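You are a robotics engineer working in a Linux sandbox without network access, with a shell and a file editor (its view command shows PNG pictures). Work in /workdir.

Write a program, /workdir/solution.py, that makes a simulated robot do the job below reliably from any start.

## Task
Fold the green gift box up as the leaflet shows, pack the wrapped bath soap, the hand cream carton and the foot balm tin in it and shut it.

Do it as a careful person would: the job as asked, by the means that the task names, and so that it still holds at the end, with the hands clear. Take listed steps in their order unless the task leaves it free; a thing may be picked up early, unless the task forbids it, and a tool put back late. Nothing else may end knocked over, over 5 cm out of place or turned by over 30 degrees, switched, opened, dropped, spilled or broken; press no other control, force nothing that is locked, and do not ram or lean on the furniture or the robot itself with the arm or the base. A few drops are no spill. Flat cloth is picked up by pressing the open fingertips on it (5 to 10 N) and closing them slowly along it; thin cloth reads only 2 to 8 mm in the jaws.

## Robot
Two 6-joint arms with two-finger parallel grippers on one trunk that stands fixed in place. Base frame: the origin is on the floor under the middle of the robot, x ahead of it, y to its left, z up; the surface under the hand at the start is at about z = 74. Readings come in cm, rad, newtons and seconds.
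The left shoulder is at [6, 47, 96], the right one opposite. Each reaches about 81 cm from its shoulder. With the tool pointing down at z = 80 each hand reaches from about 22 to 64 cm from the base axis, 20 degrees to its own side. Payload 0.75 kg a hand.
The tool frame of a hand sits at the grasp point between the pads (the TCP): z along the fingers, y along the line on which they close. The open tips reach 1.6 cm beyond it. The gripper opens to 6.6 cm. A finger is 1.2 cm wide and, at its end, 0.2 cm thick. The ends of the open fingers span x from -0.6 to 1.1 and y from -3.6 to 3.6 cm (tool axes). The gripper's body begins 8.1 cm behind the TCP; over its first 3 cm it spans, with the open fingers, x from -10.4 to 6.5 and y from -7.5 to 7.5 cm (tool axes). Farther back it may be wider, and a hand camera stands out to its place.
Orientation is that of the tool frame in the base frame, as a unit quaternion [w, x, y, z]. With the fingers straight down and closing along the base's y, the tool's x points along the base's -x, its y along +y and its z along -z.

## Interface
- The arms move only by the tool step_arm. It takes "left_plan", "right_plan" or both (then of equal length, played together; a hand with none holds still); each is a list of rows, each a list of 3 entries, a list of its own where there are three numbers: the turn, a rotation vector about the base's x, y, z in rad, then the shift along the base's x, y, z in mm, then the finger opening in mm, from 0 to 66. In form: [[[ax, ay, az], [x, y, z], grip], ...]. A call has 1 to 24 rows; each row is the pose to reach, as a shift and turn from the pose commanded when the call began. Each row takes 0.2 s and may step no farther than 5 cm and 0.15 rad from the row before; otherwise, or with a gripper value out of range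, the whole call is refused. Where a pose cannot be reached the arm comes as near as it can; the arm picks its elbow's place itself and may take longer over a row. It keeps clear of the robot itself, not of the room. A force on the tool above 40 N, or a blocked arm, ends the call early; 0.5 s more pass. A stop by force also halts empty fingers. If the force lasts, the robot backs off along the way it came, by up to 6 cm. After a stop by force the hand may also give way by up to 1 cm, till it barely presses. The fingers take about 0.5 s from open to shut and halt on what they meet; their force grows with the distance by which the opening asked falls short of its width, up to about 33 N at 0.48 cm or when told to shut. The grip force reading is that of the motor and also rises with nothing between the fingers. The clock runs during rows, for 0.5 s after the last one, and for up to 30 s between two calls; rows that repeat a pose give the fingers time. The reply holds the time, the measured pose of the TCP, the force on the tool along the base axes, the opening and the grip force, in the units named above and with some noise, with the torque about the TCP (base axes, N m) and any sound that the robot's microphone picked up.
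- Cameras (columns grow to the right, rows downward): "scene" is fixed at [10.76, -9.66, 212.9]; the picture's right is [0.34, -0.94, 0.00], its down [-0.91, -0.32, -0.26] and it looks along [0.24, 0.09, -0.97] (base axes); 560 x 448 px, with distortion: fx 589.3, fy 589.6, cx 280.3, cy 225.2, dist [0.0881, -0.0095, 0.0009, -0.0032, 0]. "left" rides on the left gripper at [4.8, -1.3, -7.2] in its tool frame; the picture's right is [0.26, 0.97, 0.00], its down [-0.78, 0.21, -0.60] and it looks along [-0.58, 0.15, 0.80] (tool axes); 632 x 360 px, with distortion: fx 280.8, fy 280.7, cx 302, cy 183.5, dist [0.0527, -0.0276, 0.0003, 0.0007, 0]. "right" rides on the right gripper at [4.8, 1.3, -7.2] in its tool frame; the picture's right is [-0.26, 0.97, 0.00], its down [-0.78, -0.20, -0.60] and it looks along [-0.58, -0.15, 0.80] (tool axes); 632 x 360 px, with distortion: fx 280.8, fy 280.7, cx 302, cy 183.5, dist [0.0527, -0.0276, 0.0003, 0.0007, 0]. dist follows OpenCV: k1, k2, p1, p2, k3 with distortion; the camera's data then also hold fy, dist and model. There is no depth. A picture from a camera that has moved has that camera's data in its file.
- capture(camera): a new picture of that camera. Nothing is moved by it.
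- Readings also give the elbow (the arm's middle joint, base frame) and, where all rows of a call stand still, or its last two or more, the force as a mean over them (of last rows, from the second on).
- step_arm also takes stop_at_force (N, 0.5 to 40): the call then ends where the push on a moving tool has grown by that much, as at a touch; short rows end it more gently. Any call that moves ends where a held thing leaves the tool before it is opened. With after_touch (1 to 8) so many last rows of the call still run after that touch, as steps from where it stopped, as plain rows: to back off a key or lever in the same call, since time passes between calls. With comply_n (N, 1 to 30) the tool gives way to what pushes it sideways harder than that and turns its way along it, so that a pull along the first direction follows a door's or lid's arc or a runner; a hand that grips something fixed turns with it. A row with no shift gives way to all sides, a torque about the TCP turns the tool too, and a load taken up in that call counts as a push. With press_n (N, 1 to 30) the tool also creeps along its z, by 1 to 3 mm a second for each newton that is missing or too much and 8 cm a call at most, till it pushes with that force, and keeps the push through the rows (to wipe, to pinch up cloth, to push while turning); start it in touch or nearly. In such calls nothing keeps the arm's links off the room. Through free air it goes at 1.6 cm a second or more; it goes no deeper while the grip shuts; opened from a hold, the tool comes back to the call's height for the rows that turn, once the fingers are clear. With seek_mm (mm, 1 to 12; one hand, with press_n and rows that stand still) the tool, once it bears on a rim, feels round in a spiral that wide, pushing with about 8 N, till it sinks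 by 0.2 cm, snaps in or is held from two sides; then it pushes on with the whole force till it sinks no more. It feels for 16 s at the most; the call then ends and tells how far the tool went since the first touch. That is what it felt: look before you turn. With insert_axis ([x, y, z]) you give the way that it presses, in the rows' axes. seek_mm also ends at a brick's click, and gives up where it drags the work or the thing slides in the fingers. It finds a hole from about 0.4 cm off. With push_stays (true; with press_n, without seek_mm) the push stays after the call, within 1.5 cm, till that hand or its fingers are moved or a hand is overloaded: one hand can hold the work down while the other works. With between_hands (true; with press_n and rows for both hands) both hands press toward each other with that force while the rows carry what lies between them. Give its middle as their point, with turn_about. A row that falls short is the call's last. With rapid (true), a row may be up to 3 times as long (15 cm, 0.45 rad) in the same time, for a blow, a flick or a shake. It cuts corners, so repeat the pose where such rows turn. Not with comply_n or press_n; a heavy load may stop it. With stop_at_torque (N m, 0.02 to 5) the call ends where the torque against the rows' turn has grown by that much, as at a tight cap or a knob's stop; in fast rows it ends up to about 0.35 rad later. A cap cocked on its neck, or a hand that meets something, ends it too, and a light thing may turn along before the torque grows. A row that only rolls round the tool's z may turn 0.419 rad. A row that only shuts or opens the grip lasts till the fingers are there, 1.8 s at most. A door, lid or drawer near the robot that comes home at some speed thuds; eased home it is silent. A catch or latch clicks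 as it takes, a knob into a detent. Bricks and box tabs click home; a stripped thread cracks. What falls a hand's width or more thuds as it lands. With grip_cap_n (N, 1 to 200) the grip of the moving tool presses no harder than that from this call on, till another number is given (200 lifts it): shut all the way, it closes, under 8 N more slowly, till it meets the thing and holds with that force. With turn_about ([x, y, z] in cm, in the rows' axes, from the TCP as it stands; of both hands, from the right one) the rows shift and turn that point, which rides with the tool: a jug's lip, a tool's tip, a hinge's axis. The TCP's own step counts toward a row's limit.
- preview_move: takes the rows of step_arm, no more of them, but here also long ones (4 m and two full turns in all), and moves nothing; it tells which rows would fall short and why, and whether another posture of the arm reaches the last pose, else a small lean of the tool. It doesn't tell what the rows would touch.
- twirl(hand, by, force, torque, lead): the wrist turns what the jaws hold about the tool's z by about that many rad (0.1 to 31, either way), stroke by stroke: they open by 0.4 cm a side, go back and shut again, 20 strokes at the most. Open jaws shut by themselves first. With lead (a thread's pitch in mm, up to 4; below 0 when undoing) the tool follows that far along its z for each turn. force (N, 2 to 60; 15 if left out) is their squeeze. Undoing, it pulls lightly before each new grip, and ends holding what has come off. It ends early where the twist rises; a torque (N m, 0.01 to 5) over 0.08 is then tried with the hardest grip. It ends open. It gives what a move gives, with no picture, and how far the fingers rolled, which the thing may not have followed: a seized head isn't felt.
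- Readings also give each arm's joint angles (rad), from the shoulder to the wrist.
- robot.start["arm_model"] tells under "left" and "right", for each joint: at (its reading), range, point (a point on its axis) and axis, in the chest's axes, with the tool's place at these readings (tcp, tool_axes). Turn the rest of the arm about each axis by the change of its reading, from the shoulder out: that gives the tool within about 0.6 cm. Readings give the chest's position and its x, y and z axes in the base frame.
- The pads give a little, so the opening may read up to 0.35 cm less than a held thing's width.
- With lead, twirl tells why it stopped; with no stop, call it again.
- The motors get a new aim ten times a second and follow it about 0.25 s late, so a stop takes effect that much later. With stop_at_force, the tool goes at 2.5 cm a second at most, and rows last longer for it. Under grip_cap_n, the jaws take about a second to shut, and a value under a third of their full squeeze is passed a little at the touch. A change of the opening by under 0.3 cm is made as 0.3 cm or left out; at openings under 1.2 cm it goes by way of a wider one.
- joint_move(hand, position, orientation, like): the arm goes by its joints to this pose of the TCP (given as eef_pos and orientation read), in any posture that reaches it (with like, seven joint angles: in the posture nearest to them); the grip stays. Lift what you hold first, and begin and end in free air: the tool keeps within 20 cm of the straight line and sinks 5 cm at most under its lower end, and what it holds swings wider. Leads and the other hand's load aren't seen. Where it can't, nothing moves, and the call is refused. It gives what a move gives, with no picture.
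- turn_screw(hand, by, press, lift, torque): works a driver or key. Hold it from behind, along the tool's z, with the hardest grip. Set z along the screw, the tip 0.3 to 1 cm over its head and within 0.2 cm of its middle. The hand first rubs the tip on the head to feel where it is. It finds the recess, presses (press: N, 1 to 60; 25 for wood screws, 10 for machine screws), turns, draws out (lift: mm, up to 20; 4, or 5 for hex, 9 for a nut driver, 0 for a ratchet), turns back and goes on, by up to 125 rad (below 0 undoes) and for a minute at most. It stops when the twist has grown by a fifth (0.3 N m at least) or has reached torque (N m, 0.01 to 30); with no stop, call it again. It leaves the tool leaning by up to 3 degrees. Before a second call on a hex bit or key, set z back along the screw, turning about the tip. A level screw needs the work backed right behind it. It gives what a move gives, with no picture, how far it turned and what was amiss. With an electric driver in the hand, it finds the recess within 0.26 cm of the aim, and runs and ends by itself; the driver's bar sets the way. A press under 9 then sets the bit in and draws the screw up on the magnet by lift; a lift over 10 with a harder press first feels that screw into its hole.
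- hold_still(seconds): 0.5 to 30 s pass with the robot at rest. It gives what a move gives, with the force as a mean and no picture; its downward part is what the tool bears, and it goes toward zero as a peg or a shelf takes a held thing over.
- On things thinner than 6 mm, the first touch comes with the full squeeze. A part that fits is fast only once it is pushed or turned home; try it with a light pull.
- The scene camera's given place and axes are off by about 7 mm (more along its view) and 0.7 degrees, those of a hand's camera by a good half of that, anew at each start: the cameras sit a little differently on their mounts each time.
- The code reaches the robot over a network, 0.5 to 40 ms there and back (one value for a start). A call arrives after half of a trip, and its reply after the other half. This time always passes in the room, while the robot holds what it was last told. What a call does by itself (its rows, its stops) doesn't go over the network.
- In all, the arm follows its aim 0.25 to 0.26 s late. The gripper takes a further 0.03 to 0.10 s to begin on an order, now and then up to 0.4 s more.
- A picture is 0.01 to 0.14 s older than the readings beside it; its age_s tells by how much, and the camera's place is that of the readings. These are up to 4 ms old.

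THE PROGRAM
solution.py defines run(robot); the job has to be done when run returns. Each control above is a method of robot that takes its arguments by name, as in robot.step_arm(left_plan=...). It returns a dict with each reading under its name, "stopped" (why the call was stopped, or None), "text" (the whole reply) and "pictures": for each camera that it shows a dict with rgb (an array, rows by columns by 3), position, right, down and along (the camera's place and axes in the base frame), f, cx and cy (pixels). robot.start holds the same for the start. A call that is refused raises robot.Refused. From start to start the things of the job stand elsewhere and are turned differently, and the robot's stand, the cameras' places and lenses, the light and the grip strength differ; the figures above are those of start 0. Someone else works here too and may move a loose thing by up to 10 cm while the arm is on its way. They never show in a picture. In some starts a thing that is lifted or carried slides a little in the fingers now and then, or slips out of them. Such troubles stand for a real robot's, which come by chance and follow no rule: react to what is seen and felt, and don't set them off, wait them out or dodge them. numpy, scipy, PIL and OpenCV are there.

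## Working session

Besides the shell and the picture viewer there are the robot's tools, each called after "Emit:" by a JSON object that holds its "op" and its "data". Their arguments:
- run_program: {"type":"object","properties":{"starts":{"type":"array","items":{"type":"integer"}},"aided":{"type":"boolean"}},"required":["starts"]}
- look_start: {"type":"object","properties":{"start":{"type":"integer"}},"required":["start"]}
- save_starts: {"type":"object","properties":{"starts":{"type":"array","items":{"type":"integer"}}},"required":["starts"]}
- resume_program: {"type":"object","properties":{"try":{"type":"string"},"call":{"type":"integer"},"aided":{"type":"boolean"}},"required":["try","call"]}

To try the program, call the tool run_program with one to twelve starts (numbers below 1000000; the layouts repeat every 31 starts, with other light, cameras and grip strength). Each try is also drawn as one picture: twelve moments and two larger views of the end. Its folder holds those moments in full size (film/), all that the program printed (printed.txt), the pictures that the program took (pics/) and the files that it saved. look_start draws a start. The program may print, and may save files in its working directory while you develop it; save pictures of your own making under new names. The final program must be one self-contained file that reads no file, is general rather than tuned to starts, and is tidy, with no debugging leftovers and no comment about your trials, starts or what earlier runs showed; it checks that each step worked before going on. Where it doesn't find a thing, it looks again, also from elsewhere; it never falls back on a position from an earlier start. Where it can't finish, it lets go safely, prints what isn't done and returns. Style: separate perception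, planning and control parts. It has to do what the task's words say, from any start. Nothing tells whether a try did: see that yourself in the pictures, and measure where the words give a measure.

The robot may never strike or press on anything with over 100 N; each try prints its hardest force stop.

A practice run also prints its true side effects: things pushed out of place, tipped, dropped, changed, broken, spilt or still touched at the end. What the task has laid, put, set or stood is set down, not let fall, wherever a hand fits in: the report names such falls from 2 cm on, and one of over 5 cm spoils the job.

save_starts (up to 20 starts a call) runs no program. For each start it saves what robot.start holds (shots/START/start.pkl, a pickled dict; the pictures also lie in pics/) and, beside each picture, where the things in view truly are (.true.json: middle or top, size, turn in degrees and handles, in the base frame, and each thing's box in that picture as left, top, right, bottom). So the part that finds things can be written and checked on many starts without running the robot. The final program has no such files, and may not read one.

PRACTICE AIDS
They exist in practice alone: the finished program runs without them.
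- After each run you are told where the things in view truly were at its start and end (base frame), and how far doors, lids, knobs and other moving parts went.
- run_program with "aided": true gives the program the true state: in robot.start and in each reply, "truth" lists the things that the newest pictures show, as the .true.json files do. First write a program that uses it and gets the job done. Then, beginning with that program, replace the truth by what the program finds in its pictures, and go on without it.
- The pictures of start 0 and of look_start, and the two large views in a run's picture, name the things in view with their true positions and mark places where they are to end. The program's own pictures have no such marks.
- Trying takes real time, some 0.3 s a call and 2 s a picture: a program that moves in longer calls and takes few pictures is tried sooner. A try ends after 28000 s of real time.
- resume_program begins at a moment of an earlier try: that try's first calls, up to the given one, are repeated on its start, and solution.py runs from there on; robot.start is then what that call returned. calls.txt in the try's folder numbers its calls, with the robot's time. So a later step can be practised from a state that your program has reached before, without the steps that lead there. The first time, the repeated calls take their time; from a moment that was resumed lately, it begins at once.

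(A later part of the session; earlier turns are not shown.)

```bash
cd /workdir && cat src/d_plan.py
```

```text
# ---------------------------------------------------------------- planning

class Way(namedtuple('Way', 'p R gap force point', defaults=(None, None, None, None, ZERO))):
    """A waypoint: `point` (tool axes) is at p, the tool is turned to R and pushes with `force`.

    What is None stays as it was.
    """

    def tcp(self):
        return self.p - self.R @ self.point

    def shifted(self, by):
        return self._replace(p=self.p + by)


class Leg:
    """The way from one waypoint to the next: straight for its point, or straight in the joints."""

    def __init__(self, hand, start, way, by_joints):
        self.hand, self.start, self.by_joints = hand, start, by_joints
        self.origin = start.p + start.R @ way.point
        self.end = Way(*(old if new is None else new for old, new in zip(start._replace(p=self.origin), way[:4])),
                       way.point)
        self.twist = to_rotvec(self.end.R @ start.R.T)
        self.joints = [inverse(hand, w.tcp(), w.R) for w in (start, self.end)]

    def at(self, share):
        if self.by_joints:
            p, R = forward(self.hand, self.joints[0] * (1 - share) + self.joints[1] * share)
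        else:
            R = from_rotvec(self.twist * share) @ self.start.R
            p = self.origin * (1 - share) + self.end.p * share - R @ self.end.point
        return Way(p, R, self.end.gap, self.start.force * (1 - share) + self.end.force * share)

    def rows(self, speed, turn_rate, force_rate):
        ways = [self.at(share) for share in np.linspace(0, 1, 7 if self.by_joints else 2)]
        most = max(max(norm(b.p - a.p) / speed, norm(to_rotvec(b.R @ a.R.T)) / turn_rate,
                       norm(b.force - a.force) / force_rate) for a, b in zip(ways, ways[1:]))
        return max(1, int(np.ceil(most * (len(ways) - 1) - 1e-6)))


def stacked(ways):
    """The places and axes of the tool at some waypoints, and their widest opening."""
    return np.array([w.tcp() for w in ways]), np.array([w.R for w in ways]), max(w.gap for w in ways)


def placed(points, poses):
    """Points near the origin, turned and shifted by each of the poses."""
    shifts = np.pad(poses[:, None, :2], ((0, 0), (0, 0), (0, 1)))
    return points @ np.swapaxes(turn(UP, poses[:, 2]), 1, 2) + shifts


def apart(balls, others):
    """The gap between two sets of balls."""
    (a, a_radii), (b, b_radii) = balls, others
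    return (norm(a[..., None, :] - b.reshape(-1, 3)) - a_radii[:, None] - np.resize(b_radii, b.size // 3)).min((-1, -2))


def clear_of(balls, cloud):
    return (cKDTree(cloud).query(balls[0])[0] - balls[1]).min(-1)


class Plan:
    """One style of doing a piece of work on the box: the hand and its key waypoints."""
    STYLES = ()

    def __init__(self, box, *style):
        self.box, self.style, self.liking = box, style, 0.
        self.hand, self.keys = self.lay_out(*style)

    @classmethod
    def options(cls, box, *given):
        return [cls(box, *given, *style) for style in itertools.product(*cls.STYLES)]

    def again(self, box):
        return type(self)(box, *self.style)

    def balls(self):
        return arm_balls(self.hand, *stacked(self.keys))

    def spares_box(self):
        """Whether the hand's body keeps off the table and the box."""
        middles, radii = self.balls()
        body = (middles[:, 6:], radii[6:])
        return clear_of(body, self.box.cloud()).min() > 0.3 and (body[0][..., 2] - body[1]).min() > TABLE + 0.5


class Bend(Plan):
    """Bends a panel up: the inner finger pins the card by the crease, the outer one lifts the edge."""
    STYLES = (HANDS, (1, -1), (0, -3, 3))
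    TILT = 48

    def lay_out(self, name, hand, sign, along):
        panel = PANELS[name]
        self.name, self.sign, self.out = name, sign, self.box.R @ panel.outward
        self.width = ((panel.outline - panel.crease) @ panel.outward).max()
        along *= 0.5 if 'wing' in name else 1
        self.crease = self.box.to_base(panel.crease + along * np.cross(UP, panel.outward) + CARD * UP)
        self.liking = -0.1 * abs(along)
        near, far = self.crease - 0.8 * self.out, self.crease - 3.6 * self.out
        return hand, [self.way(near + 8 * UP, 0, 66), self.way(near, -2, 66),
                      self.way(near, self.TILT, 58), self.way(far, self.TILT, 12)]

    def way(self, tip, tilt, gap, force=None, opening=None):
        """The inner fingertip at `tip`, with the fingers truly `opening` apart."""
        return Way(tip, tool_axes(lean(self.out, tilt), self.sign * self.out), gap, force,
                   fingertip(-self.sign, gap if opening is None else opening))


class Ear(Plan):
    """Swings an ear round its upright hinge, held by its top edge."""
    STYLES = ((1, -1),)
    PEAK = 162

    def lay_out(self, name, sign):
        self.name, self.sign, self.corner = name, sign, np.sign(PANELS[name].crease)
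        ways = [self.way(angle, 30) for angle in (0, 55, 110, self.PEAK + 5)]
        return 'right' if 'front' in name else 'left', [ways[0].shifted(6 * UP), *ways, ways[2].shifted(6 * UP)]

    def way(self, angle, gap):
        along = self.box.R @ (self.corner * (-sin(angle), cos(angle), 0))
        across = self.box.R @ (self.corner * (cos(max(angle, 0)), sin(max(angle, 0)), 0))
        hinge = self.box.to_base(self.corner * (9.65, 8.32, 0) + 3.7 * UP)
        return Way(hinge + 3.9 * along, tool_axes(-UP, self.sign * across), gap, None, TIPS)


class Pin(Plan):
    """Holds the box down with shut fingers on a level face of it."""
    STYLES = ((30, 20), (0, -25, 25), (90, 270, 0, 180))

    def lay_out(self, hand, spot, tilt, heading, roll):
        towards = self.box.R @ turn(UP, heading) @ Y * MIRROR[hand]
        R = tool_axes(lean(towards, tilt), np.cross(UP, towards)) @ turn(UP, roll)
        self.way = Way(self.box.at(*spot) + 0.6 * abs(R[2, 0]) * UP, R, 0, None, TIPS)
        self.liking = -0.1 * spot[2] - 0.004 * abs(heading) - 0.1 * (roll % 180 == 0)
        return hand, [self.way.shifted(9 * UP), self.way.shifted(4 * UP), self.way]

    def spares_box(self):
        cloud = self.box.cloud()
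        standing = np.vstack([cloud[cloud[:, 2] > self.way.p[2] + 1.2], ZERO])
        return super().spares_box() and clear_of(self.balls(), standing).min() > 0.4


class Front(Plan):
    """Rolls the front wall, its top and the inner wall over the ears, with the right hand."""

    def lay_out(self):
        self.back = self.box.R[:, 1]
        return 'right', [self.way(-21.5, 9, 38, 48), self.way(-20.6, 0, 20, 66), self.way(-21, 0.2, 42, 45),
                         self.way(-12, 3.6, -12, 0), self.rolling(-20, 2, 56, 20), self.rolling(-9.1, 4.2, 52, 52),
                         self.rolling(-8.9, 2.2, -12, 12)]

    def way(self, y, z, tilt, gap, push=None, opening=None):
        """The outer fingertip at y, z in the box's axes; `push` is (backward, downward)."""
        return Way(self.box.at(0, y, z), tool_axes(lean(self.back, tilt), self.back), gap,
                   None if push is None else push[0] * self.back - push[1] * UP,
                   fingertip(-1, gap if opening is None else opening))

    def rolling(self, y, z, tilt, gap, push=None):
        """Like `way`, but off the middle and, when upright, leaning away from the left hand."""
        way = self.way(y, z, tilt, gap, push).shifted(3.3 * self.box.R[:, 0])
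        return way._replace(R=turn(self.back, np.interp(tilt, [5, 30], [12, 0])) @ way.R)


class Seat(Plan):
    """Presses on the wall top with the flat back of a left finger, so that the tabs go into their slots."""
    STYLES = (((-6.3, 0, 1), (-7.2, -8, 1), (-7, 40, -1)),)

    def lay_out(self, style):
        x, heading, sign = style
        towards = self.box.R @ turn(UP, heading) @ -Y
        R = tool_axes(lean(towards, 61), sign * UP)
        self.way = Way(self.box.at(x, -8.1, 5.85), R, 0, None, np.array([0.3, -0.95 * sign, -0.3]))
        return 'left', [self.way.shifted(4 * UP - 3 * towards), self.way]


class LidLift(Plan):
    """Lifts the lid by its flap with the left hand, pulling it straight so that the back wall's crease bends."""
    STYLES = ((1, -1), (-45, -30))
    TOP = 62

    def lay_out(self, sign, steepest):
        self.sign, self.steepest, self.flap = sign, steepest, max(self.box.angles['lid flap'], 60)
        self.rest = max(self.box.angles['back wall'] + 0.75 * self.box.angles['lid'], 0)
        self.liking = -0.05 * (steepest + 45)
        return 'left', [self.way(0, 30).shifted(6 * UP)] + [self.way(a, 30) for a in (0, self.TOP / 2, self.TOP)]

    def way(self, angle, gap, pull=0.):
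        box = self.box.folded({'back wall': angle, 'lid': min(0.3 * angle, 8), 'lid flap': self.flap})
        back = box.R[:, 1]
        R = tool_axes(lean(-back, max(90 - self.flap - angle, self.steepest)), self.sign * back)
        return Way(box.on('lid flap', (0, 32.3, 0)), R, gap, box.frames['lid'][0] @ (0, pull, 0.3 * pull), TIPS)


class LidPush(Plan):
    """Pushes the lid from behind with the left hand."""
    STYLES = ((1, -1),)

    def lay_out(self, sign):
        self.sign, self.back = sign, self.box.R[:, 1]
        under = self.way(9, 12, 13, 2.6, 55)
        return 'left', [under.shifted(13 * self.back + 12 * UP), under.shifted(6.5 * self.back + 3.5 * UP), under,
                        self.way(96, 15, 4.3, 0.2, 52), self.straddle(54), self.straddle(85)]

    def axes(self, tilt):
        return tool_axes(lean(-self.back, tilt), self.sign * self.back)

    def way(self, wall, lid, up, behind, tilt):
        """The shut fingers `up` cm from the lid's crease and `behind` its outside."""
        box = self.box.folded({'back wall': wall, 'lid': lid})
        return Way(box.on('lid', (0, 13.96 + up, -behind)) + 0.2 * UP, self.axes(tilt), 0, None, TIPS)

    def straddle(self, lid, forward=0., down=0.):
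        """One finger on the lid and the other behind the back wall."""
        tip = self.way(90, lid, 4.3, CARD / 2, 0).p
        tilt = np.clip(34 + (70 - lid) * 0.55, 22, 50)
        gap = min((8.85 - self.box.to_local(tip)[1]) / cos(tilt) * 10, 66)
        return Way(tip, self.axes(tilt), gap, -forward * self.back - down * UP, fingertip(-self.sign, gap))


class Tuck(Plan):
    """Steadies the front wall, then guides the lid's flap in, with the right hand's shut fingers."""
    STYLES = ((1, -1),)

    def lay_out(self, sign):
        self.back = self.box.R[:, 1]
        self.R = tool_axes(lean(self.back, 45), sign * self.back)
        return 'right', [self.way(-10, 12), self.way(-8.6, 5.7), self.way(-12, 7), self.way(-5.5, 5.7)]

    def way(self, y, z):
        return Way(self.box.at(0, y, z), self.R, 0, None, TIPS)

    def on_flap(self, lid, flap, before=0., push=0.):
        box = self.box.folded({'back wall': 89, 'lid': lid, 'lid flap': flap})
        return Way(box.on('lid flap', (0, 33, -CARD / 2 - before)), self.R, 0, push * self.back, TIPS)


class Carry(Plan):
    """Takes the box by a side that stands."""
    STYLES = (HANDS, (1, -1), (0, -4, 4), (0, -20, 20))

    def lay_out(self, name, hand, sign, along, slant):
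        panel, R = PANELS[name], self.box.frames[name][0]
        fingers = R @ (Y * sin(slant) - panel.outward * cos(slant))
        self.way = Way(self.box.on(name, panel.crease + 3.6 * panel.outward + along * Y),
                       tool_axes(fingers, sign * R[:, 2]), 30, None, TIPS)
        self.liking = -0.01 * abs(slant) - 0.03 * abs(along)
        return hand, [self.way.shifted(7 * UP), self.way]


class Drag(Plan):
    """Slides the flat blank with both fingertips on its floor."""
    STYLES = (HANDS, (1, -1), range(0, 360, 45), (0, 20, 35))

    def lay_out(self, hand, sign, heading, tilt):
        towards = self.box.R @ turn(UP, heading) @ X
        R = tool_axes(lean(towards, tilt), sign * np.cross(UP, towards))
        self.way, self.liking = Way(self.box.at(0, 0, CARD), R, 66, None, TIPS), -0.01 * tilt
        return hand, [self.way.shifted(8 * UP), self.way]


class Transfer:
    """Takes a good across its width and sets it down as `target`, `level` cm above the table."""

    def __init__(self, good, target, level, hand, sign, slant):
        self.good, self.target, self.level, self.hand, self.style = good, target, level, hand, (hand, sign, slant)
        self.pick, self.place = (
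            Way(g.at(0.6 * sin(slant), 0, z + 0.6 + 0.3 * abs(sin(slant))),
                tool_axes(lean(g.R[:, 0], slant), sign * g.R[:, 1]), min(10 * good.width + spare, 66), None, TIPS)
            for g, z, spare in ((good, 0, 20), (target, level, 10)))
        self.lookout = self.pick.shifted(9 * UP + 2.5 * self.pick.R[:, 0] * FLAT)._replace(gap=66)
        self.load = (good.ring(GOOD_HEIGHT / 2, 0.8) - self.pick.tcp()) @ self.pick.R

    def again(self, good, target):
        """The same style for slightly different poses."""
        def like(new, old):
            return new.moved((*new.pose[:2], old.pose[2] + wrap(new.pose[2] - old.pose[2], 180)))

        good = good.moved((*good.pose[:2], self.good.pose[2])) if good.name == 'tin' else like(good, self.good)
        return Transfer(good, like(target, self.target), self.level, *self.style)


GRID = np.stack(np.meshgrid(np.arange(26, 58, 1.5), np.arange(-16, 32, 2.)), -1).reshape(-1, 2)
HANDY = np.array([44., -28., TABLE])
PACKING = {'carton': (-3.6, 0), 'tin': (2.4, 4.7), 'soap': (2.4, -2.6)}
PARKING = {hand: Way(np.array([33., -42 * MIRROR[hand], 101]), DOWN, 66) for hand in HANDS}


class Room:
    """What is known to stand on the table, and the choices that follow from it."""
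    ENOUGH, PLENTY = 0.8, 2.5

    def __init__(self):
        self.table = self.leaflet = self.box = None
        self.goods, self.offsets = {}, dict.fromkeys(HANDS, np.zeros(6))

    def ease(self, hand, p, R, gap):
        """How many cm poses keep from the joints' ends, the robot's stand and the leaflet."""
        q = inverse(hand, p, R) - self.offsets[hand] + SAG
        joints = 25 * np.minimum(q - JOINT_LOW, JOINT_HIGH - q).min(-1)
        stretch = (UPPER_ARM + FOREARM) * (np.cos(0.075) - np.cos((q[..., 2] - ELBOW_OFFSET) / 2))
        middles, radii = arm_balls(hand, p, R, gap)
        free = np.minimum(np.maximum(middles[..., 0] - STAND_FRONT, middles[..., 2] - STAND_TOP),
                          self.leaflet.distance(middles)) - radii
        return np.min([joints, 1.5 * stretch, free.min(-1)], axis=0)

    def rate(self, plan, poses=None):
        """A plan's least ease; with poses, that of a plan made at the origin, at each of them."""
        p, R, gap = stacked(plan.keys)
        tips = np.array([key.p for key in plan.keys])
        if poses is not None:
            p, R, tips = placed(p, poses), turn(UP, poses[:, 2])[:, None] @ R, placed(tips, poses)
        support = np.where(tips[..., 2] < TABLE + 1, self.table.inside(tips) + 0.5, np.inf)
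        unbroken = np.abs(np.diff(inverse(plan.hand, p, R), axis=-2)).max((-1, -2)) < 3
        return np.where(unbroken, np.minimum(self.ease(plan.hand, p, R, gap), support).min(-1), -9)

    def best(self, plans, beside=None):
        """The easiest plan, if any will do; `beside` is a plan of the other hand to keep off."""
        def score(plan):
            room = min(self.rate(plan), self.PLENTY)
            if beside and room > 0:
                room = min(room, apart(plan.balls(), beside.balls()).min() - 2)
            return room + plan.liking if room > 0 else -np.inf

        plan = max(plans, key=score, default=None)
        return plan if plan and score(plan) > -np.inf else None

    def rate_work(self, work, poses):
        """For each pose of the box, the ease of a piece of work: a list of plans' kinds."""
        rating = np.full(len(poses), self.PLENTY)
        for kind, *given in work:
            best = np.full(len(poses), -9.)
            for plan in kind.options(Box(), *given):
                unsure = (best < rating) & (rating > -1)
                if unsure.any():
                    best[unsure] = np.maximum(best[unsure], self.rate(plan, poses[unsure]))
            rating = np.minimum(rating, best)
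        return rating

    def footing(self, poses):
        """How well the box would lie on the table, and clear of the leaflet and the stand."""
        cloud = placed(Box(angles=self.box.angles).cloud()[::2], poses)
        middle = placed(np.array([(x, y, TABLE) for x in (-6, 6) for y in (-8, 22)]), poses)
        return np.min([self.leaflet.distance(cloud).min(1), cloud[..., 0].min(1) - STAND_FRONT,
                       self.table.inside(middle).min(1)], axis=0)

    def stations(self, works, may_turn):
        """Poses of the box for the first work and as many of the next as can be, the best first."""
        yaws = np.arange(-60., 61, 10) if may_turn else self.box.pose[2:]
        poses = np.array([(*spot, yaw) for spot in GRID for yaw in yaws])
        rating = np.minimum(self.footing(poses), self.PLENTY)
        poses, rating, worth = poses[rating > 0.5], rating[rating > 0.5], np.zeros((rating > 0.5).sum())
        good = np.ones(len(poses), bool)
        for i, work in enumerate(works):
            better = np.minimum(rating[good], self.rate_work(work, poses[good]))
            keep = better > (self.ENOUGH + 0.7 if i else min(self.ENOUGH + 0.7, better.max(initial=0) - 0.3))
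            good[good] = keep
            rating[good], worth[good] = better[keep], i + 1
            if not good.any():
                break
        change = norm(poses[:, :2] - self.box.pose[:2]) + 0.2 * np.abs(poses[:, 2] - self.box.pose[2])
        score = 0.6 * worth + rating - 0.025 * change
        return [poses[i] for i in np.argsort(-score) if worth[i] and rating[i] > 0][:60]

    def haul(self, target):
        """A hold on the box and the poses, on the way to `target`, through which it can take it."""
        poses, box = np.linspace(self.box.pose, target, 13), Box(angles=self.box.angles)
        footing = self.footing(poses)
        if footing.min() < min(footing[0] - 0.3, 0.5):
            return None, poses[:1]
        sides = [side for side in ('left side', 'right side') if box.angles[side] > 70]
        plans = [plan for side in sides for plan in Carry.options(box, side)] or Drag.options(box)
        best = (0, None, 1)
        for plan in plans:
            ease = np.minimum.accumulate(np.minimum(self.rate(plan, poses), self.PLENTY))
            count = (ease > 0.3).sum()
            score = count + ease[count - 1] + plan.liking
            if count > 3 and score > best[0] and plan.spares_box():
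                best = (score, plan.again(self.box), count)
        return best[1], poses[:best[2]]

    def first_haul(self, targets):
        """The haul to the best target that one hold reaches, or else as far as one gets."""
        hauls = []
        for rank, target in enumerate(targets):
            plan, poses = self.haul(target)
            if plan and np.allclose(poses[-1], target) and (rank < 20 or not hauls):
                return plan, poses
            hauls += [(plan, poses)] if plan else []
        if not hauls:
            raise Trouble('the box cannot be brought within reach')
        return hauls[0]

    def cloud(self, without=None):
        return np.vstack([self.box.cloud()] + [good.cloud() for name, good in self.goods.items() if name != without])

    def transfer(self, good, targets, level):
        """The best way to bring a good to one of the targets, or None."""
        def turned(thing):
            turns = range(0, 360, 15) if thing.name == 'tin' else (0, 180)
            return [thing.moved(thing.pose + (0, 0, by)) for by in turns]

        cloud, best = self.cloud(good.name), (-np.inf, None)

        def room(hand, *ways):
            p, R, gap = stacked(ways)
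            ease = self.ease(hand, p, R, gap).min()
            if ease < 0.2:
                return -np.inf
            middles, radii = arm_balls(hand, p[0], R[0], ways[0].gap)
            free = min(clear_of((middles, radii), cloud) + 0.6, (middles[6:, 2] - radii[6:]).min() - TABLE - 0.5)
            return min(ease, self.PLENTY) + 2 * min(free, 1) if free > 0 else -np.inf

        for hand, slant in itertools.product(HANDS, (0, 12, 24, 34, 44)):
            for sign in (1, -1):
                picks = [(room(hand, t.pick, t.lookout), t.good)
                         for t in (Transfer(g, g, level, hand, sign, slant) for g in turned(good))]
                first, held = max(picks, key=lambda pair: pair[0])
                for target in targets if first > -np.inf else ():
                    plan = Transfer(held, target, level, hand, sign, slant)
                    score = min(first, room(hand, plan.place, plan.place.shifted(9 * UP))) - 0.03 * slant
                    best = max(best, (score - 0.5 * (hand == 'left'), plan), key=lambda pair: pair[0])
        return best[1]

    def pull(self, good):
        """A hand and two waypoints for its shut fingers that slide a good by its top to a handier place."""
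        cloud, top, best = self.cloud(good.name), good.at(0, 0, GOOD_HEIGHT + 0.3), (-np.inf, None)
        shifts = [9 * turn(UP, heading) @ X for heading in range(0, 360, 20)]
        shifts = [shift for shift in shifts if self.table.inside(top + shift) > 6
                  and cKDTree(cloud).query(good.cloud() + np.linspace(shift / 3, shift, 4)[:, None])[0].min() > 2]
        for shift in sorted(shifts, key=lambda shift: norm(top + shift - HANDY))[:3]:
            for hand, heading, tilt, roll in itertools.product(HANDS, range(0, 360, 30), (0, 20, 40), (0, 90, 180, 270)):
                towards = turn(UP, heading) @ X
                R = tool_axes(lean(towards, tilt), np.cross(UP, towards)) @ turn(UP, roll)
                ways = [Way(top + by, R, 0, None, TIPS) for by in (ZERO, shift, 8 * UP, shift + 8 * UP)]
                p, R, gap = stacked(ways)
                ease = min(self.ease(hand, p, R, gap).min(), clear_of(arm_balls(hand, p, R, gap), cloud).min())
                score = min(ease, self.PLENTY) - 0.01 * tilt - 0.3 * norm(top + shift - HANDY)
                if ease > 0.3 and score > best[0]:
                    best = (score, (hand, *ways[:2]))
        if best[1] is None:
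            raise Trouble(f'the {good.name} is out of reach')
        return best[1]

    def waiting_places(self, good, keep_off):
        """Poses for a good to wait in, clear of some balls; the handiest first."""
        spots = np.array([(x, y, TABLE + 1) for x in range(28, 64, 2) for y in range(-48, -6, 2)])
        taken = np.vstack([self.cloud(good.name)] + [middles.reshape(-1, 3) for middles, _ in keep_off])
        radii = np.concatenate([np.zeros(len(self.cloud(good.name)))]
                               + [np.resize(r, middles.size // 3) for middles, r in keep_off])
        low = taken[:, 2] - radii < TABLE + 4
        free = np.min([(norm((spots[:, None] - taken[low])[..., :2]) - radii[low]).min(1) - 8,
                       self.table.inside(spots) - 7, self.leaflet.distance(spots) - 12], axis=0)
        score = np.minimum(free, 1) - 0.03 * np.abs(spots[:, 1] + 38) - 0.02 * np.abs(spots[:, 0] - 42)
        return [Good(good.name, *spot[:2], yaw) for spot in spots[np.argsort(-score)[:4]] for yaw in range(0, 360, 45)]

    def route(self, hand, start, end, other, load=None):
        """Waypoints, joined in the joints, that keep clear of all that is known, and by how much.

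        `other` are the other arm's balls and `load` the points of a held good in tool axes.
        """
        cloud, gap = self.cloud(), max(start.gap, end.gap)

        def clearance(ways):
            p, R, _ = stacked(ways)
            middles, radii = arm_balls(hand, p, R, gap)
            free = [self.ease(hand, p, R, gap) + 1, clear_of((middles, radii), cloud),
                    apart((middles, radii), other) - 1.5, (middles[..., 2] - radii).min(-1) - TABLE]
            if load is not None:
                free.append(clear_of((p[:, None] + load @ np.swapaxes(R, 1, 2), GOOD_HEIGHT / 2), cloud))
            return np.min(free, axis=0)

        def raised(way, z, pulled=0.):
            inward = (np.array([33., way.tcp()[1], 0]) - way.tcp()) * FLAT * pulled
            return Way(way.tcp() + UP * max(z - way.tcp()[2], 0) + inward, way.R, gap)

        wanted = np.minimum(clearance([start, end._replace(gap=gap)]) - 0.4, 1.5)
        best = (-np.inf, None)
        for z, pulled in ((0, 0), (86, 0), (91, 0), (97, 0), (91, 0.6), (97, 1), (104, 0.6)):
            vias = [raised(start, z, pulled), raised(end, z, pulled)] if z else []
            ways = [start, *vias, raised(end, 0)]
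            samples = [Leg(hand, a, b._replace(force=ZERO), True).at(share)
                       for a, b in zip([start] + [w._replace(force=ZERO) for w in ways[1:]], ways[1:])
                       for share in np.linspace(0, 1, 12)]
            near = [norm(stacked(samples)[0] - way.tcp()) for way in (start, end)]
            needed = np.min([want + 0.15 * np.maximum(d - 2, 0) for want, d in zip(wanted, near)], axis=0)
            spare = (clearance(samples) - np.minimum(needed, 1.5)).min()
            best = max(best, (spare, vias + [end]), key=lambda pair: pair[0])
            if spare >= 0:
                break
        return best[1], best[0]


def lookouts(room, hand, target):
    """Poses from which a hand's camera sees a point, with its joints at varied angles."""
    m, towards = MIRROR[hand], (target - SHOULDER[hand]) * FLAT
    heading, ways = np.degrees(np.arctan2(towards[1], towards[0])), []
    for yaw, roll, pitch, height in ((0, 0, 10, 30), (50, -25, 0, 25), (-50, 25, 0, 25), (-80 * m, -20 * m, -10, 23),
                                     (20 * m, 20 * m, -20, 28), (-30 * m, 0, -30, 23)):
        R = turn(UP, heading) @ turn(Y, pitch) @ turn(X, roll) @ turn(UP, yaw) @ DOWN
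        sight = R @ unit([-0.33, 0, 0.94])
        ideal = target + sight * height / sight[2] - R @ MOUNTS[hand][0]
        spots = ideal + np.array(list(itertools.product(range(-24, 25, 3), range(-24, 25, 3), (0, 4))))
        ease = room.ease(hand, spots, np.broadcast_to(R, (len(spots), 3, 3)), 66)
        ways.append(Way(spots[np.argmax(10 * np.minimum(ease, 4) - norm(spots - ideal))], R, 66))
    return ways
```

```bash
cd /workdir && cat src/a_head.py src/b_model.py
```

```text
"""Fold the green gift box, pack the three goods in it and shut it.

The parts, in order: geometry, models (arms, box, goods), perception, planning,
control, skills and the job.  Lengths are in cm, angles in degrees, joint angles
and rotation vectors in rad, finger openings in mm and forces in N.

The box's own axes: the origin is under the middle of its floor, +y points to the
lid, -y to the front wall, z up.  A hinge reads 0 when flat and 90 when folded.
"""
import itertools
import re
from collections import namedtuple

import cv2
import numpy as np
from scipy.ndimage import gaussian_filter, map_coordinates
from scipy.optimize import least_squares
from scipy.spatial import cKDTree
from scipy.spatial.transform import Rotation


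class Trouble(Exception):
    """A step could not be done."""


class Setback(Trouble):
    """A step went wrong, but may be tried again."""


class Cramped(Setback):
    """The hands have no room for a step where the box now stands."""


# ---------------------------------------------------------------- geometry

X, Y, UP = np.eye(3)
ZERO = np.zeros(3)
FLAT = np.array([1., 1., 0.])
DOWN = np.diag([-1., 1., -1.])
TABLE = 74.


def sin(deg):
    return np.sin(np.radians(deg))


def cos(deg):
    return np.cos(np.radians(deg))


def norm(v):
    return np.linalg.norm(v, axis=-1)


def unit(v):
    return np.asarray(v, float) / norm(v)


def wrap(deg, period=360):
    return (deg + period / 2) % period - period / 2


def spin(axis, rad):
    """Rotation matrix (or a stack of them) about a unit axis."""
    x, y, z = axis
    cross = np.array([[0, -z, y], [z, 0, -x], [-y, x, 0]])
    rad = np.asarray(rad, float)[..., None, None]
    return np.eye(3) + np.sin(rad) * cross + (1 - np.cos(rad)) * (cross @ cross)


def turn(axis, deg):
    return spin(axis, np.radians(deg))


def from_rotvec(w):
    return spin(w / (norm(w) + 1e-12), norm(w))


def to_rotvec(R):
    return Rotation.from_matrix(R).as_rotvec()


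def lean(towards, deg):
    """The direction that points down and by `deg` towards a level direction."""
    return unit(towards) * sin(deg) - UP * cos(deg)


def tool_axes(fingers, closing):
    """The tool frame with its fingers and its closing line along these directions."""
    z = unit(fingers)
    y = unit(closing - z * (closing @ z))
    return np.c_[np.cross(y, z), y, z]


# ---------------------------------------------------------------- models

HANDS = ('left', 'right')
OTHER = {'left': 'right', 'right': 'left'}
MIRROR = {'left': -1, 'right': 1}
SHOULDER = {'left': np.array([6., 47., 96.]), 'right': np.array([6., -47., 96.])}
UPPER_ARM, ELBOW_OFFSET, FOREARM, HAND_LENGTH = np.hypot(30, 6), np.arctan2(6, 30), 30., 20.
JOINT_LOW = np.array([-3.054, -1.815, ELBOW_OFFSET + 0.15, -3.054, 0.15, -3.054])
JOINT_HIGH = np.array([3.054, 1.222, 3.107, 3.054, 2.155, 3.054])
SAG = np.radians([0, -1.5, -0.42, 0, -0.1, 0])
STAND_FRONT, STAND_TOP = 17.4, 88.


def forward(hand, q):
    """Place and axes of the tool at these joint angles."""
    m = MIRROR[hand]
    base = spin(UP, m * q[0])
    forearm = base @ spin(Y, q[1] + q[2])
    R = forearm @ spin(UP, m * q[3]) @ spin(Y, q[4]) @ spin(UP, m * q[5])
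    elbow = SHOULDER[hand] + (base @ spin(Y, q[1] + ELBOW_OFFSET))[:, 2] * UPPER_ARM
    return elbow + forearm[:, 2] * FOREARM + R[:, 2] * HAND_LENGTH, R


def inverse(hand, p, R):
    """Joint angles for a pose or a stack of poses; out of reach, the elbow is straight."""
    m = MIRROR[hand]
    wrist = p - R[..., 2] * HAND_LENGTH - SHOULDER[hand]
    span = norm(wrist)
    base = np.arctan2(wrist[..., 1], wrist[..., 0])
    tilt = np.arctan2(norm(wrist[..., :2]), wrist[..., 2])

    def corner(a, b):
        return np.arccos(np.clip((a * a + span * span - b * b) / (2 * a * span), -1, 1))

    upper, fore = tilt - corner(UPPER_ARM, FOREARM), tilt + corner(FOREARM, UPPER_ARM)
    M = np.swapaxes(spin(UP, base) @ spin(Y, fore), -1, -2) @ R
    return np.stack([m * base, upper - ELBOW_OFFSET, fore - upper + ELBOW_OFFSET,
                     m * np.arctan2(M[..., 1, 2], M[..., 0, 2]),
                     np.arccos(np.clip(M[..., 2, 2], -1, 1)),
                     m * np.arctan2(M[..., 2, 1], -M[..., 2, 0])], -1)


def jacobian(hand, q, point=ZERO):
    """How a point of the tool shifts, and the tool turns, with each joint."""
    p, R = forward(hand, q)
    moved = [forward(hand, q + step) for step in np.eye(6) * 1e-5]
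    return np.array([np.r_[a - p + (B - R) @ point, (B @ R.T)[(2, 0, 1), (1, 2, 0)]] for a, B in moved]).T / 1e-5


def fingertip(side=0, gap=0):
    """The end of one finger's pad (side +1 or -1), or the point between both, in tool axes."""
    return np.array([0.33, side * gap / 20, 1.6])


TIPS = fingertip()


def hand_balls(hand, gap):
    """Balls (x, y, z, radius in tool axes) that cover a hand; the first six are its fingers."""
    balls = [(x, side * (gap / 20 + y), z, r) for side in (-1, 1)
             for x, y, z, r in ((0.3, 0.3, 0.6, 0.9), (0, 0.9, -1.9, 1.7), (-0.2, 1.6, -5, 2.8))]
    balls += [(-0.2, y, -8.5, 2.4) for y in (-5.8, -2, 2, 5.8)]
    balls += [(-8.7, 0, -11.6, 3.5), (-4.5, 0, -12, 2), (4.9, 1.3 * MIRROR[hand], -8.2, 1.7),
              (-0.6, 0, -12, 3.6), (-0.6, 0, -16, 3.6), (0, 0, -20.5, 3.4)]
    return np.array(balls)


def arm_balls(hand, p, R, gap):
    """Middles and radii of balls that cover the hand and the forearm, for one pose or a stack."""
    balls, q = hand_balls(hand, gap), inverse(hand, p, R)
    middles = p[..., None, :] + balls[:, :3] @ np.swapaxes(R, -1, -2)
    forearm = (spin(UP, MIRROR[hand] * q[..., 0]) @ spin(Y, q[..., 1] + q[..., 2]))[..., 2]
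    back = np.array([4.5, 9, 14, 20, 28])[:, None]
    middles = np.concatenate([middles, (p - R[..., 2] * HAND_LENGTH)[..., None, :]
                              - back * forearm[..., None, :]], -2)
    return middles, np.r_[balls[:, 3], [3.2] * len(back)]


CARD = 0.28
Panel = namedtuple('Panel', 'parent crease outward outline')


def cut_blank():
    """The panels of the flat blank, each with its crease and its anticlockwise outline."""
    def band(x0, y0, x1, y1):
        return [(x0, y0), (x1, y1), (-x1, y1), (-x0, y0)]

    ear = [(10, 8.32), (14.75, 8.32), (14.75, 12.4), (13.75, 14.2), (10, 14.2)]
    wing = [(9.15, 14.5), (11, 15.3), (12, 16.6), (13.55, 19.5), (13.55, 28.1), (9.15, 29.7)]
    side = [(9.65, -8.32), (14.95, -8.32), (14.95, 8.32), (9.65, 8.32)]
    panels = {
        'floor': (None, (0, 0), (0, 0), band(9.65, -8.65, 9.65, 8.65)),
        'front wall': ('floor', (0, -8.65), (0, -1), band(9.65, -13.96, 9.65, -8.65)),
        'wall top': ('front wall', (0, -13.96), (0, -1), band(9.2, -14.63, 9.2, -13.96)),
        'inner wall': ('wall top', (0, -14.63), (0, -1), band(8.75, -19.7, 9.15, -14.63)),
        'back wall': ('floor', (0, 8.65), (0, 1), band(9.65, 8.65, 9.65, 13.96)),
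        'lid': ('back wall', (0, 13.96), (0, 1), band(9.15, 13.96, 9.15, 30.28)),
        'lid flap': ('lid', (0, 30.28), (0, 1), band(8.6, 30.28, 7.35, 34.87))}
    for name, sx in (('left', -1), ('right', 1)):
        def mirrored(points, sy=1):
            return [(sx * x, sy * y) for x, y in points][::sx * sy]
        panels[f'{name} side'] = ('floor', (sx * 9.65, 0), (sx, 0), mirrored(side))
        panels[f'{name} lid wing'] = ('lid', (sx * 9.15, 23.8), (sx, 0), mirrored(wing))
        for end, sy in (('front', -1), ('back', 1)):
            panels[f'{name} {end} ear'] = (f'{name} side', (sx * 12.3, sy * 8.32), (0, sy),
                                           mirrored(ear, sy))
    return {name: Panel(parent, np.r_[crease, 0.], np.r_[outward, 0.], np.pad(outline, ((0, 0), (0, 1))))
            for name, (parent, crease, outward, outline) in panels.items()}


def cut_rims(panels):
    """For each panel the short pieces of its cut (not creased) edge, as strips of four corners."""
    rims = {}
    for name, panel in panels.items():
        creases = [p for p in panels.values() if p.parent and (p is panel or p.parent == name)]
        strips = []
        for a, b in zip(panel.outline, np.roll(panel.outline, -1, 0)):
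            if any(abs((a - c.crease) @ c.outward) + abs((b - c.crease) @ c.outward) < 0.01 for c in creases):
                continue
            ends = np.linspace(a, b, int(norm(b - a) / 1.5) + 2)
            half = UP * CARD / 2
            strips += [(c - half, d - half, d + half, c + half) for c, d in zip(ends, ends[1:])]
        rims[name] = np.array(strips).reshape(-1, 4, 3)
    return rims


PANELS = cut_blank()
RIMS = cut_rims(PANELS)


class Placed:
    """Something that stands on the table at x, y, turned by yaw."""

    def __init__(self, x, y, yaw):
        self.pose = np.array([x, y, yaw], float)
        self.origin, self.R = np.array([x, y, TABLE]), turn(UP, yaw)

    def to_base(self, points):
        return self.origin + np.asarray(points, float) @ self.R.T

    def to_local(self, points):
        return (points - self.origin) @ self.R

    def at(self, x, y, z=0.):
        return self.to_base([x, y, z])


class Box(Placed):
    """The gift box: where it stands and how far each hinge is folded."""

    def __init__(self, x=0., y=0., yaw=0., angles=None):
        super().__init__(x, y, yaw)
        self.angles = {**dict.fromkeys(PANELS, 0.), **(angles or {})}
        self.frames = {'floor': (self.R, self.at(0, 0, CARD / 2))}
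        for name, panel in list(PANELS.items())[1:]:
            R, t = self.frames[panel.parent]
            fold = turn((panel.outward[1], -panel.outward[0], 0), self.angles[name])
            self.frames[name] = (R @ fold, t + R @ (panel.crease - fold @ panel.crease))

    def moved(self, pose):
        return Box(*pose, self.angles)

    def folded(self, angles):
        return Box(*self.pose, {**self.angles, **angles})

    def on(self, name, points):
        """Where points of a panel, given as on the flat blank, now are."""
        R, t = self.frames[name]
        return t + np.asarray(points, float) @ R.T

    def cloud(self):
        """Points spread over all panels."""
        points = []
        for name, panel in PANELS.items():
            ring = np.vstack([np.linspace(a, b, int(norm(b - a) / 2.5) + 1, endpoint=False)
                              for a, b in zip(panel.outline, np.roll(panel.outline, -1, 0))])
            middle = ring.mean(0)
            shares = np.linspace(1, 0, int(np.ptp(ring, axis=0)[:2].min() / 5) + 1, endpoint=False)
            points += [self.on(name, middle + (ring - middle) * share) for share in shares]
        return np.vstack(points)

    def solids(self):
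        """Convex pieces for drawing, each as its two faces."""
        return [self.on(name, [panel.outline - UP * CARD / 2, panel.outline + UP * CARD / 2])
                for name, panel in PANELS.items()]

    def rims(self):
        return np.concatenate([self.on(name, rim) for name, rim in RIMS.items()])

    def rims_in_sight(self, eye):
        """Which cut edges face this point with no panel in between."""
        rims = self.rims()
        out = np.cross(rims[:, 1] - rims[:, 0], rims[:, 3] - rims[:, 0])
        spots = rims.mean(1) + 0.05 * out / norm(out)[:, None]
        seen = ((eye - spots) * out).sum(1) > 0
        for name, panel in PANELS.items():
            R, t = self.frames[name]
            a, b = (spots - t) @ R, (eye - t) @ R
            share = a[:, 2] / (a[:, 2] - b[2] + 1e-9)
            hit = a + share[:, None] * (b - a)
            inward = np.cross(UP, np.roll(panel.outline, -1, 0) - panel.outline)
            inside = (hit @ inward.T > (panel.outline * inward).sum(1) - 0.1 * norm(inward)).all(1)
            seen &= ~(inside & (share > 0) & (share < 1) & (np.abs(a[:, 2]) > CARD / 2))
        return seen


GOOD_HEIGHT = 2.2
GOOD_SIZES = {'soap': (7.5, 4.8), 'tin': (5.4, 5.4), 'carton': (10., 2.8)}


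class Good(Placed):
    """One of the things to pack; its length lies along its own x."""

    def __init__(self, name, x, y, yaw):
        super().__init__(x, y, yaw)
        self.name, (self.length, self.width) = name, GOOD_SIZES[name]

    def moved(self, pose):
        return Good(self.name, *pose)

    def ring(self, z, scale=1.):
        if self.name == 'tin':
            shape = np.c_[cos(np.arange(0, 360, 20)), sin(np.arange(0, 360, 20))]
        else:
            shape = np.array([(1, -1), (1, -0.5), (1, 0), (1, 1), (0.5, 1), (0, 1), (-0.5, 1)], float)
            shape = np.vstack([shape, -shape])
        return self.to_base(np.c_[shape * (self.length, self.width) * scale / 2, np.full(len(shape), z)])

    def cloud(self):
        return np.vstack([self.ring(GOOD_HEIGHT), self.at(0, 0, GOOD_HEIGHT)])

    def solids(self):
        """What shows the good's colour: all of it, but only the label of the tin."""
        if self.name == 'tin':
            return [np.array([self.ring(GOOD_HEIGHT, 0.87)] * 2)]
        return [np.array([self.ring(0), self.ring(GOOD_HEIGHT)])]


class Leaflet(Placed):
    """The leaflet on its stand; the origin is the middle of its foot, its own x points behind it."""
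    WIDTH, HEIGHT, DEPTH, SLOPE = 42., 26.5, 19.3, 0.47

    def moved(self, pose):
        return Leaflet(*pose)

    def solids(self):
        sheet = self.to_base([(z * self.SLOPE, side * self.WIDTH / 2, z)
                              for side, z in ((-1, 0), (1, 0), (1, self.HEIGHT), (-1, self.HEIGHT))])
        return [np.array([sheet, sheet])]

    def distance(self, points):
        x, y, z = np.moveaxis(self.to_local(points), -1, 0)
        front = (z * self.SLOPE - x) / np.hypot(1, self.SLOPE)
        return np.max([front, x - self.DEPTH, np.abs(y) - self.WIDTH / 2, z - self.HEIGHT], axis=0)
```

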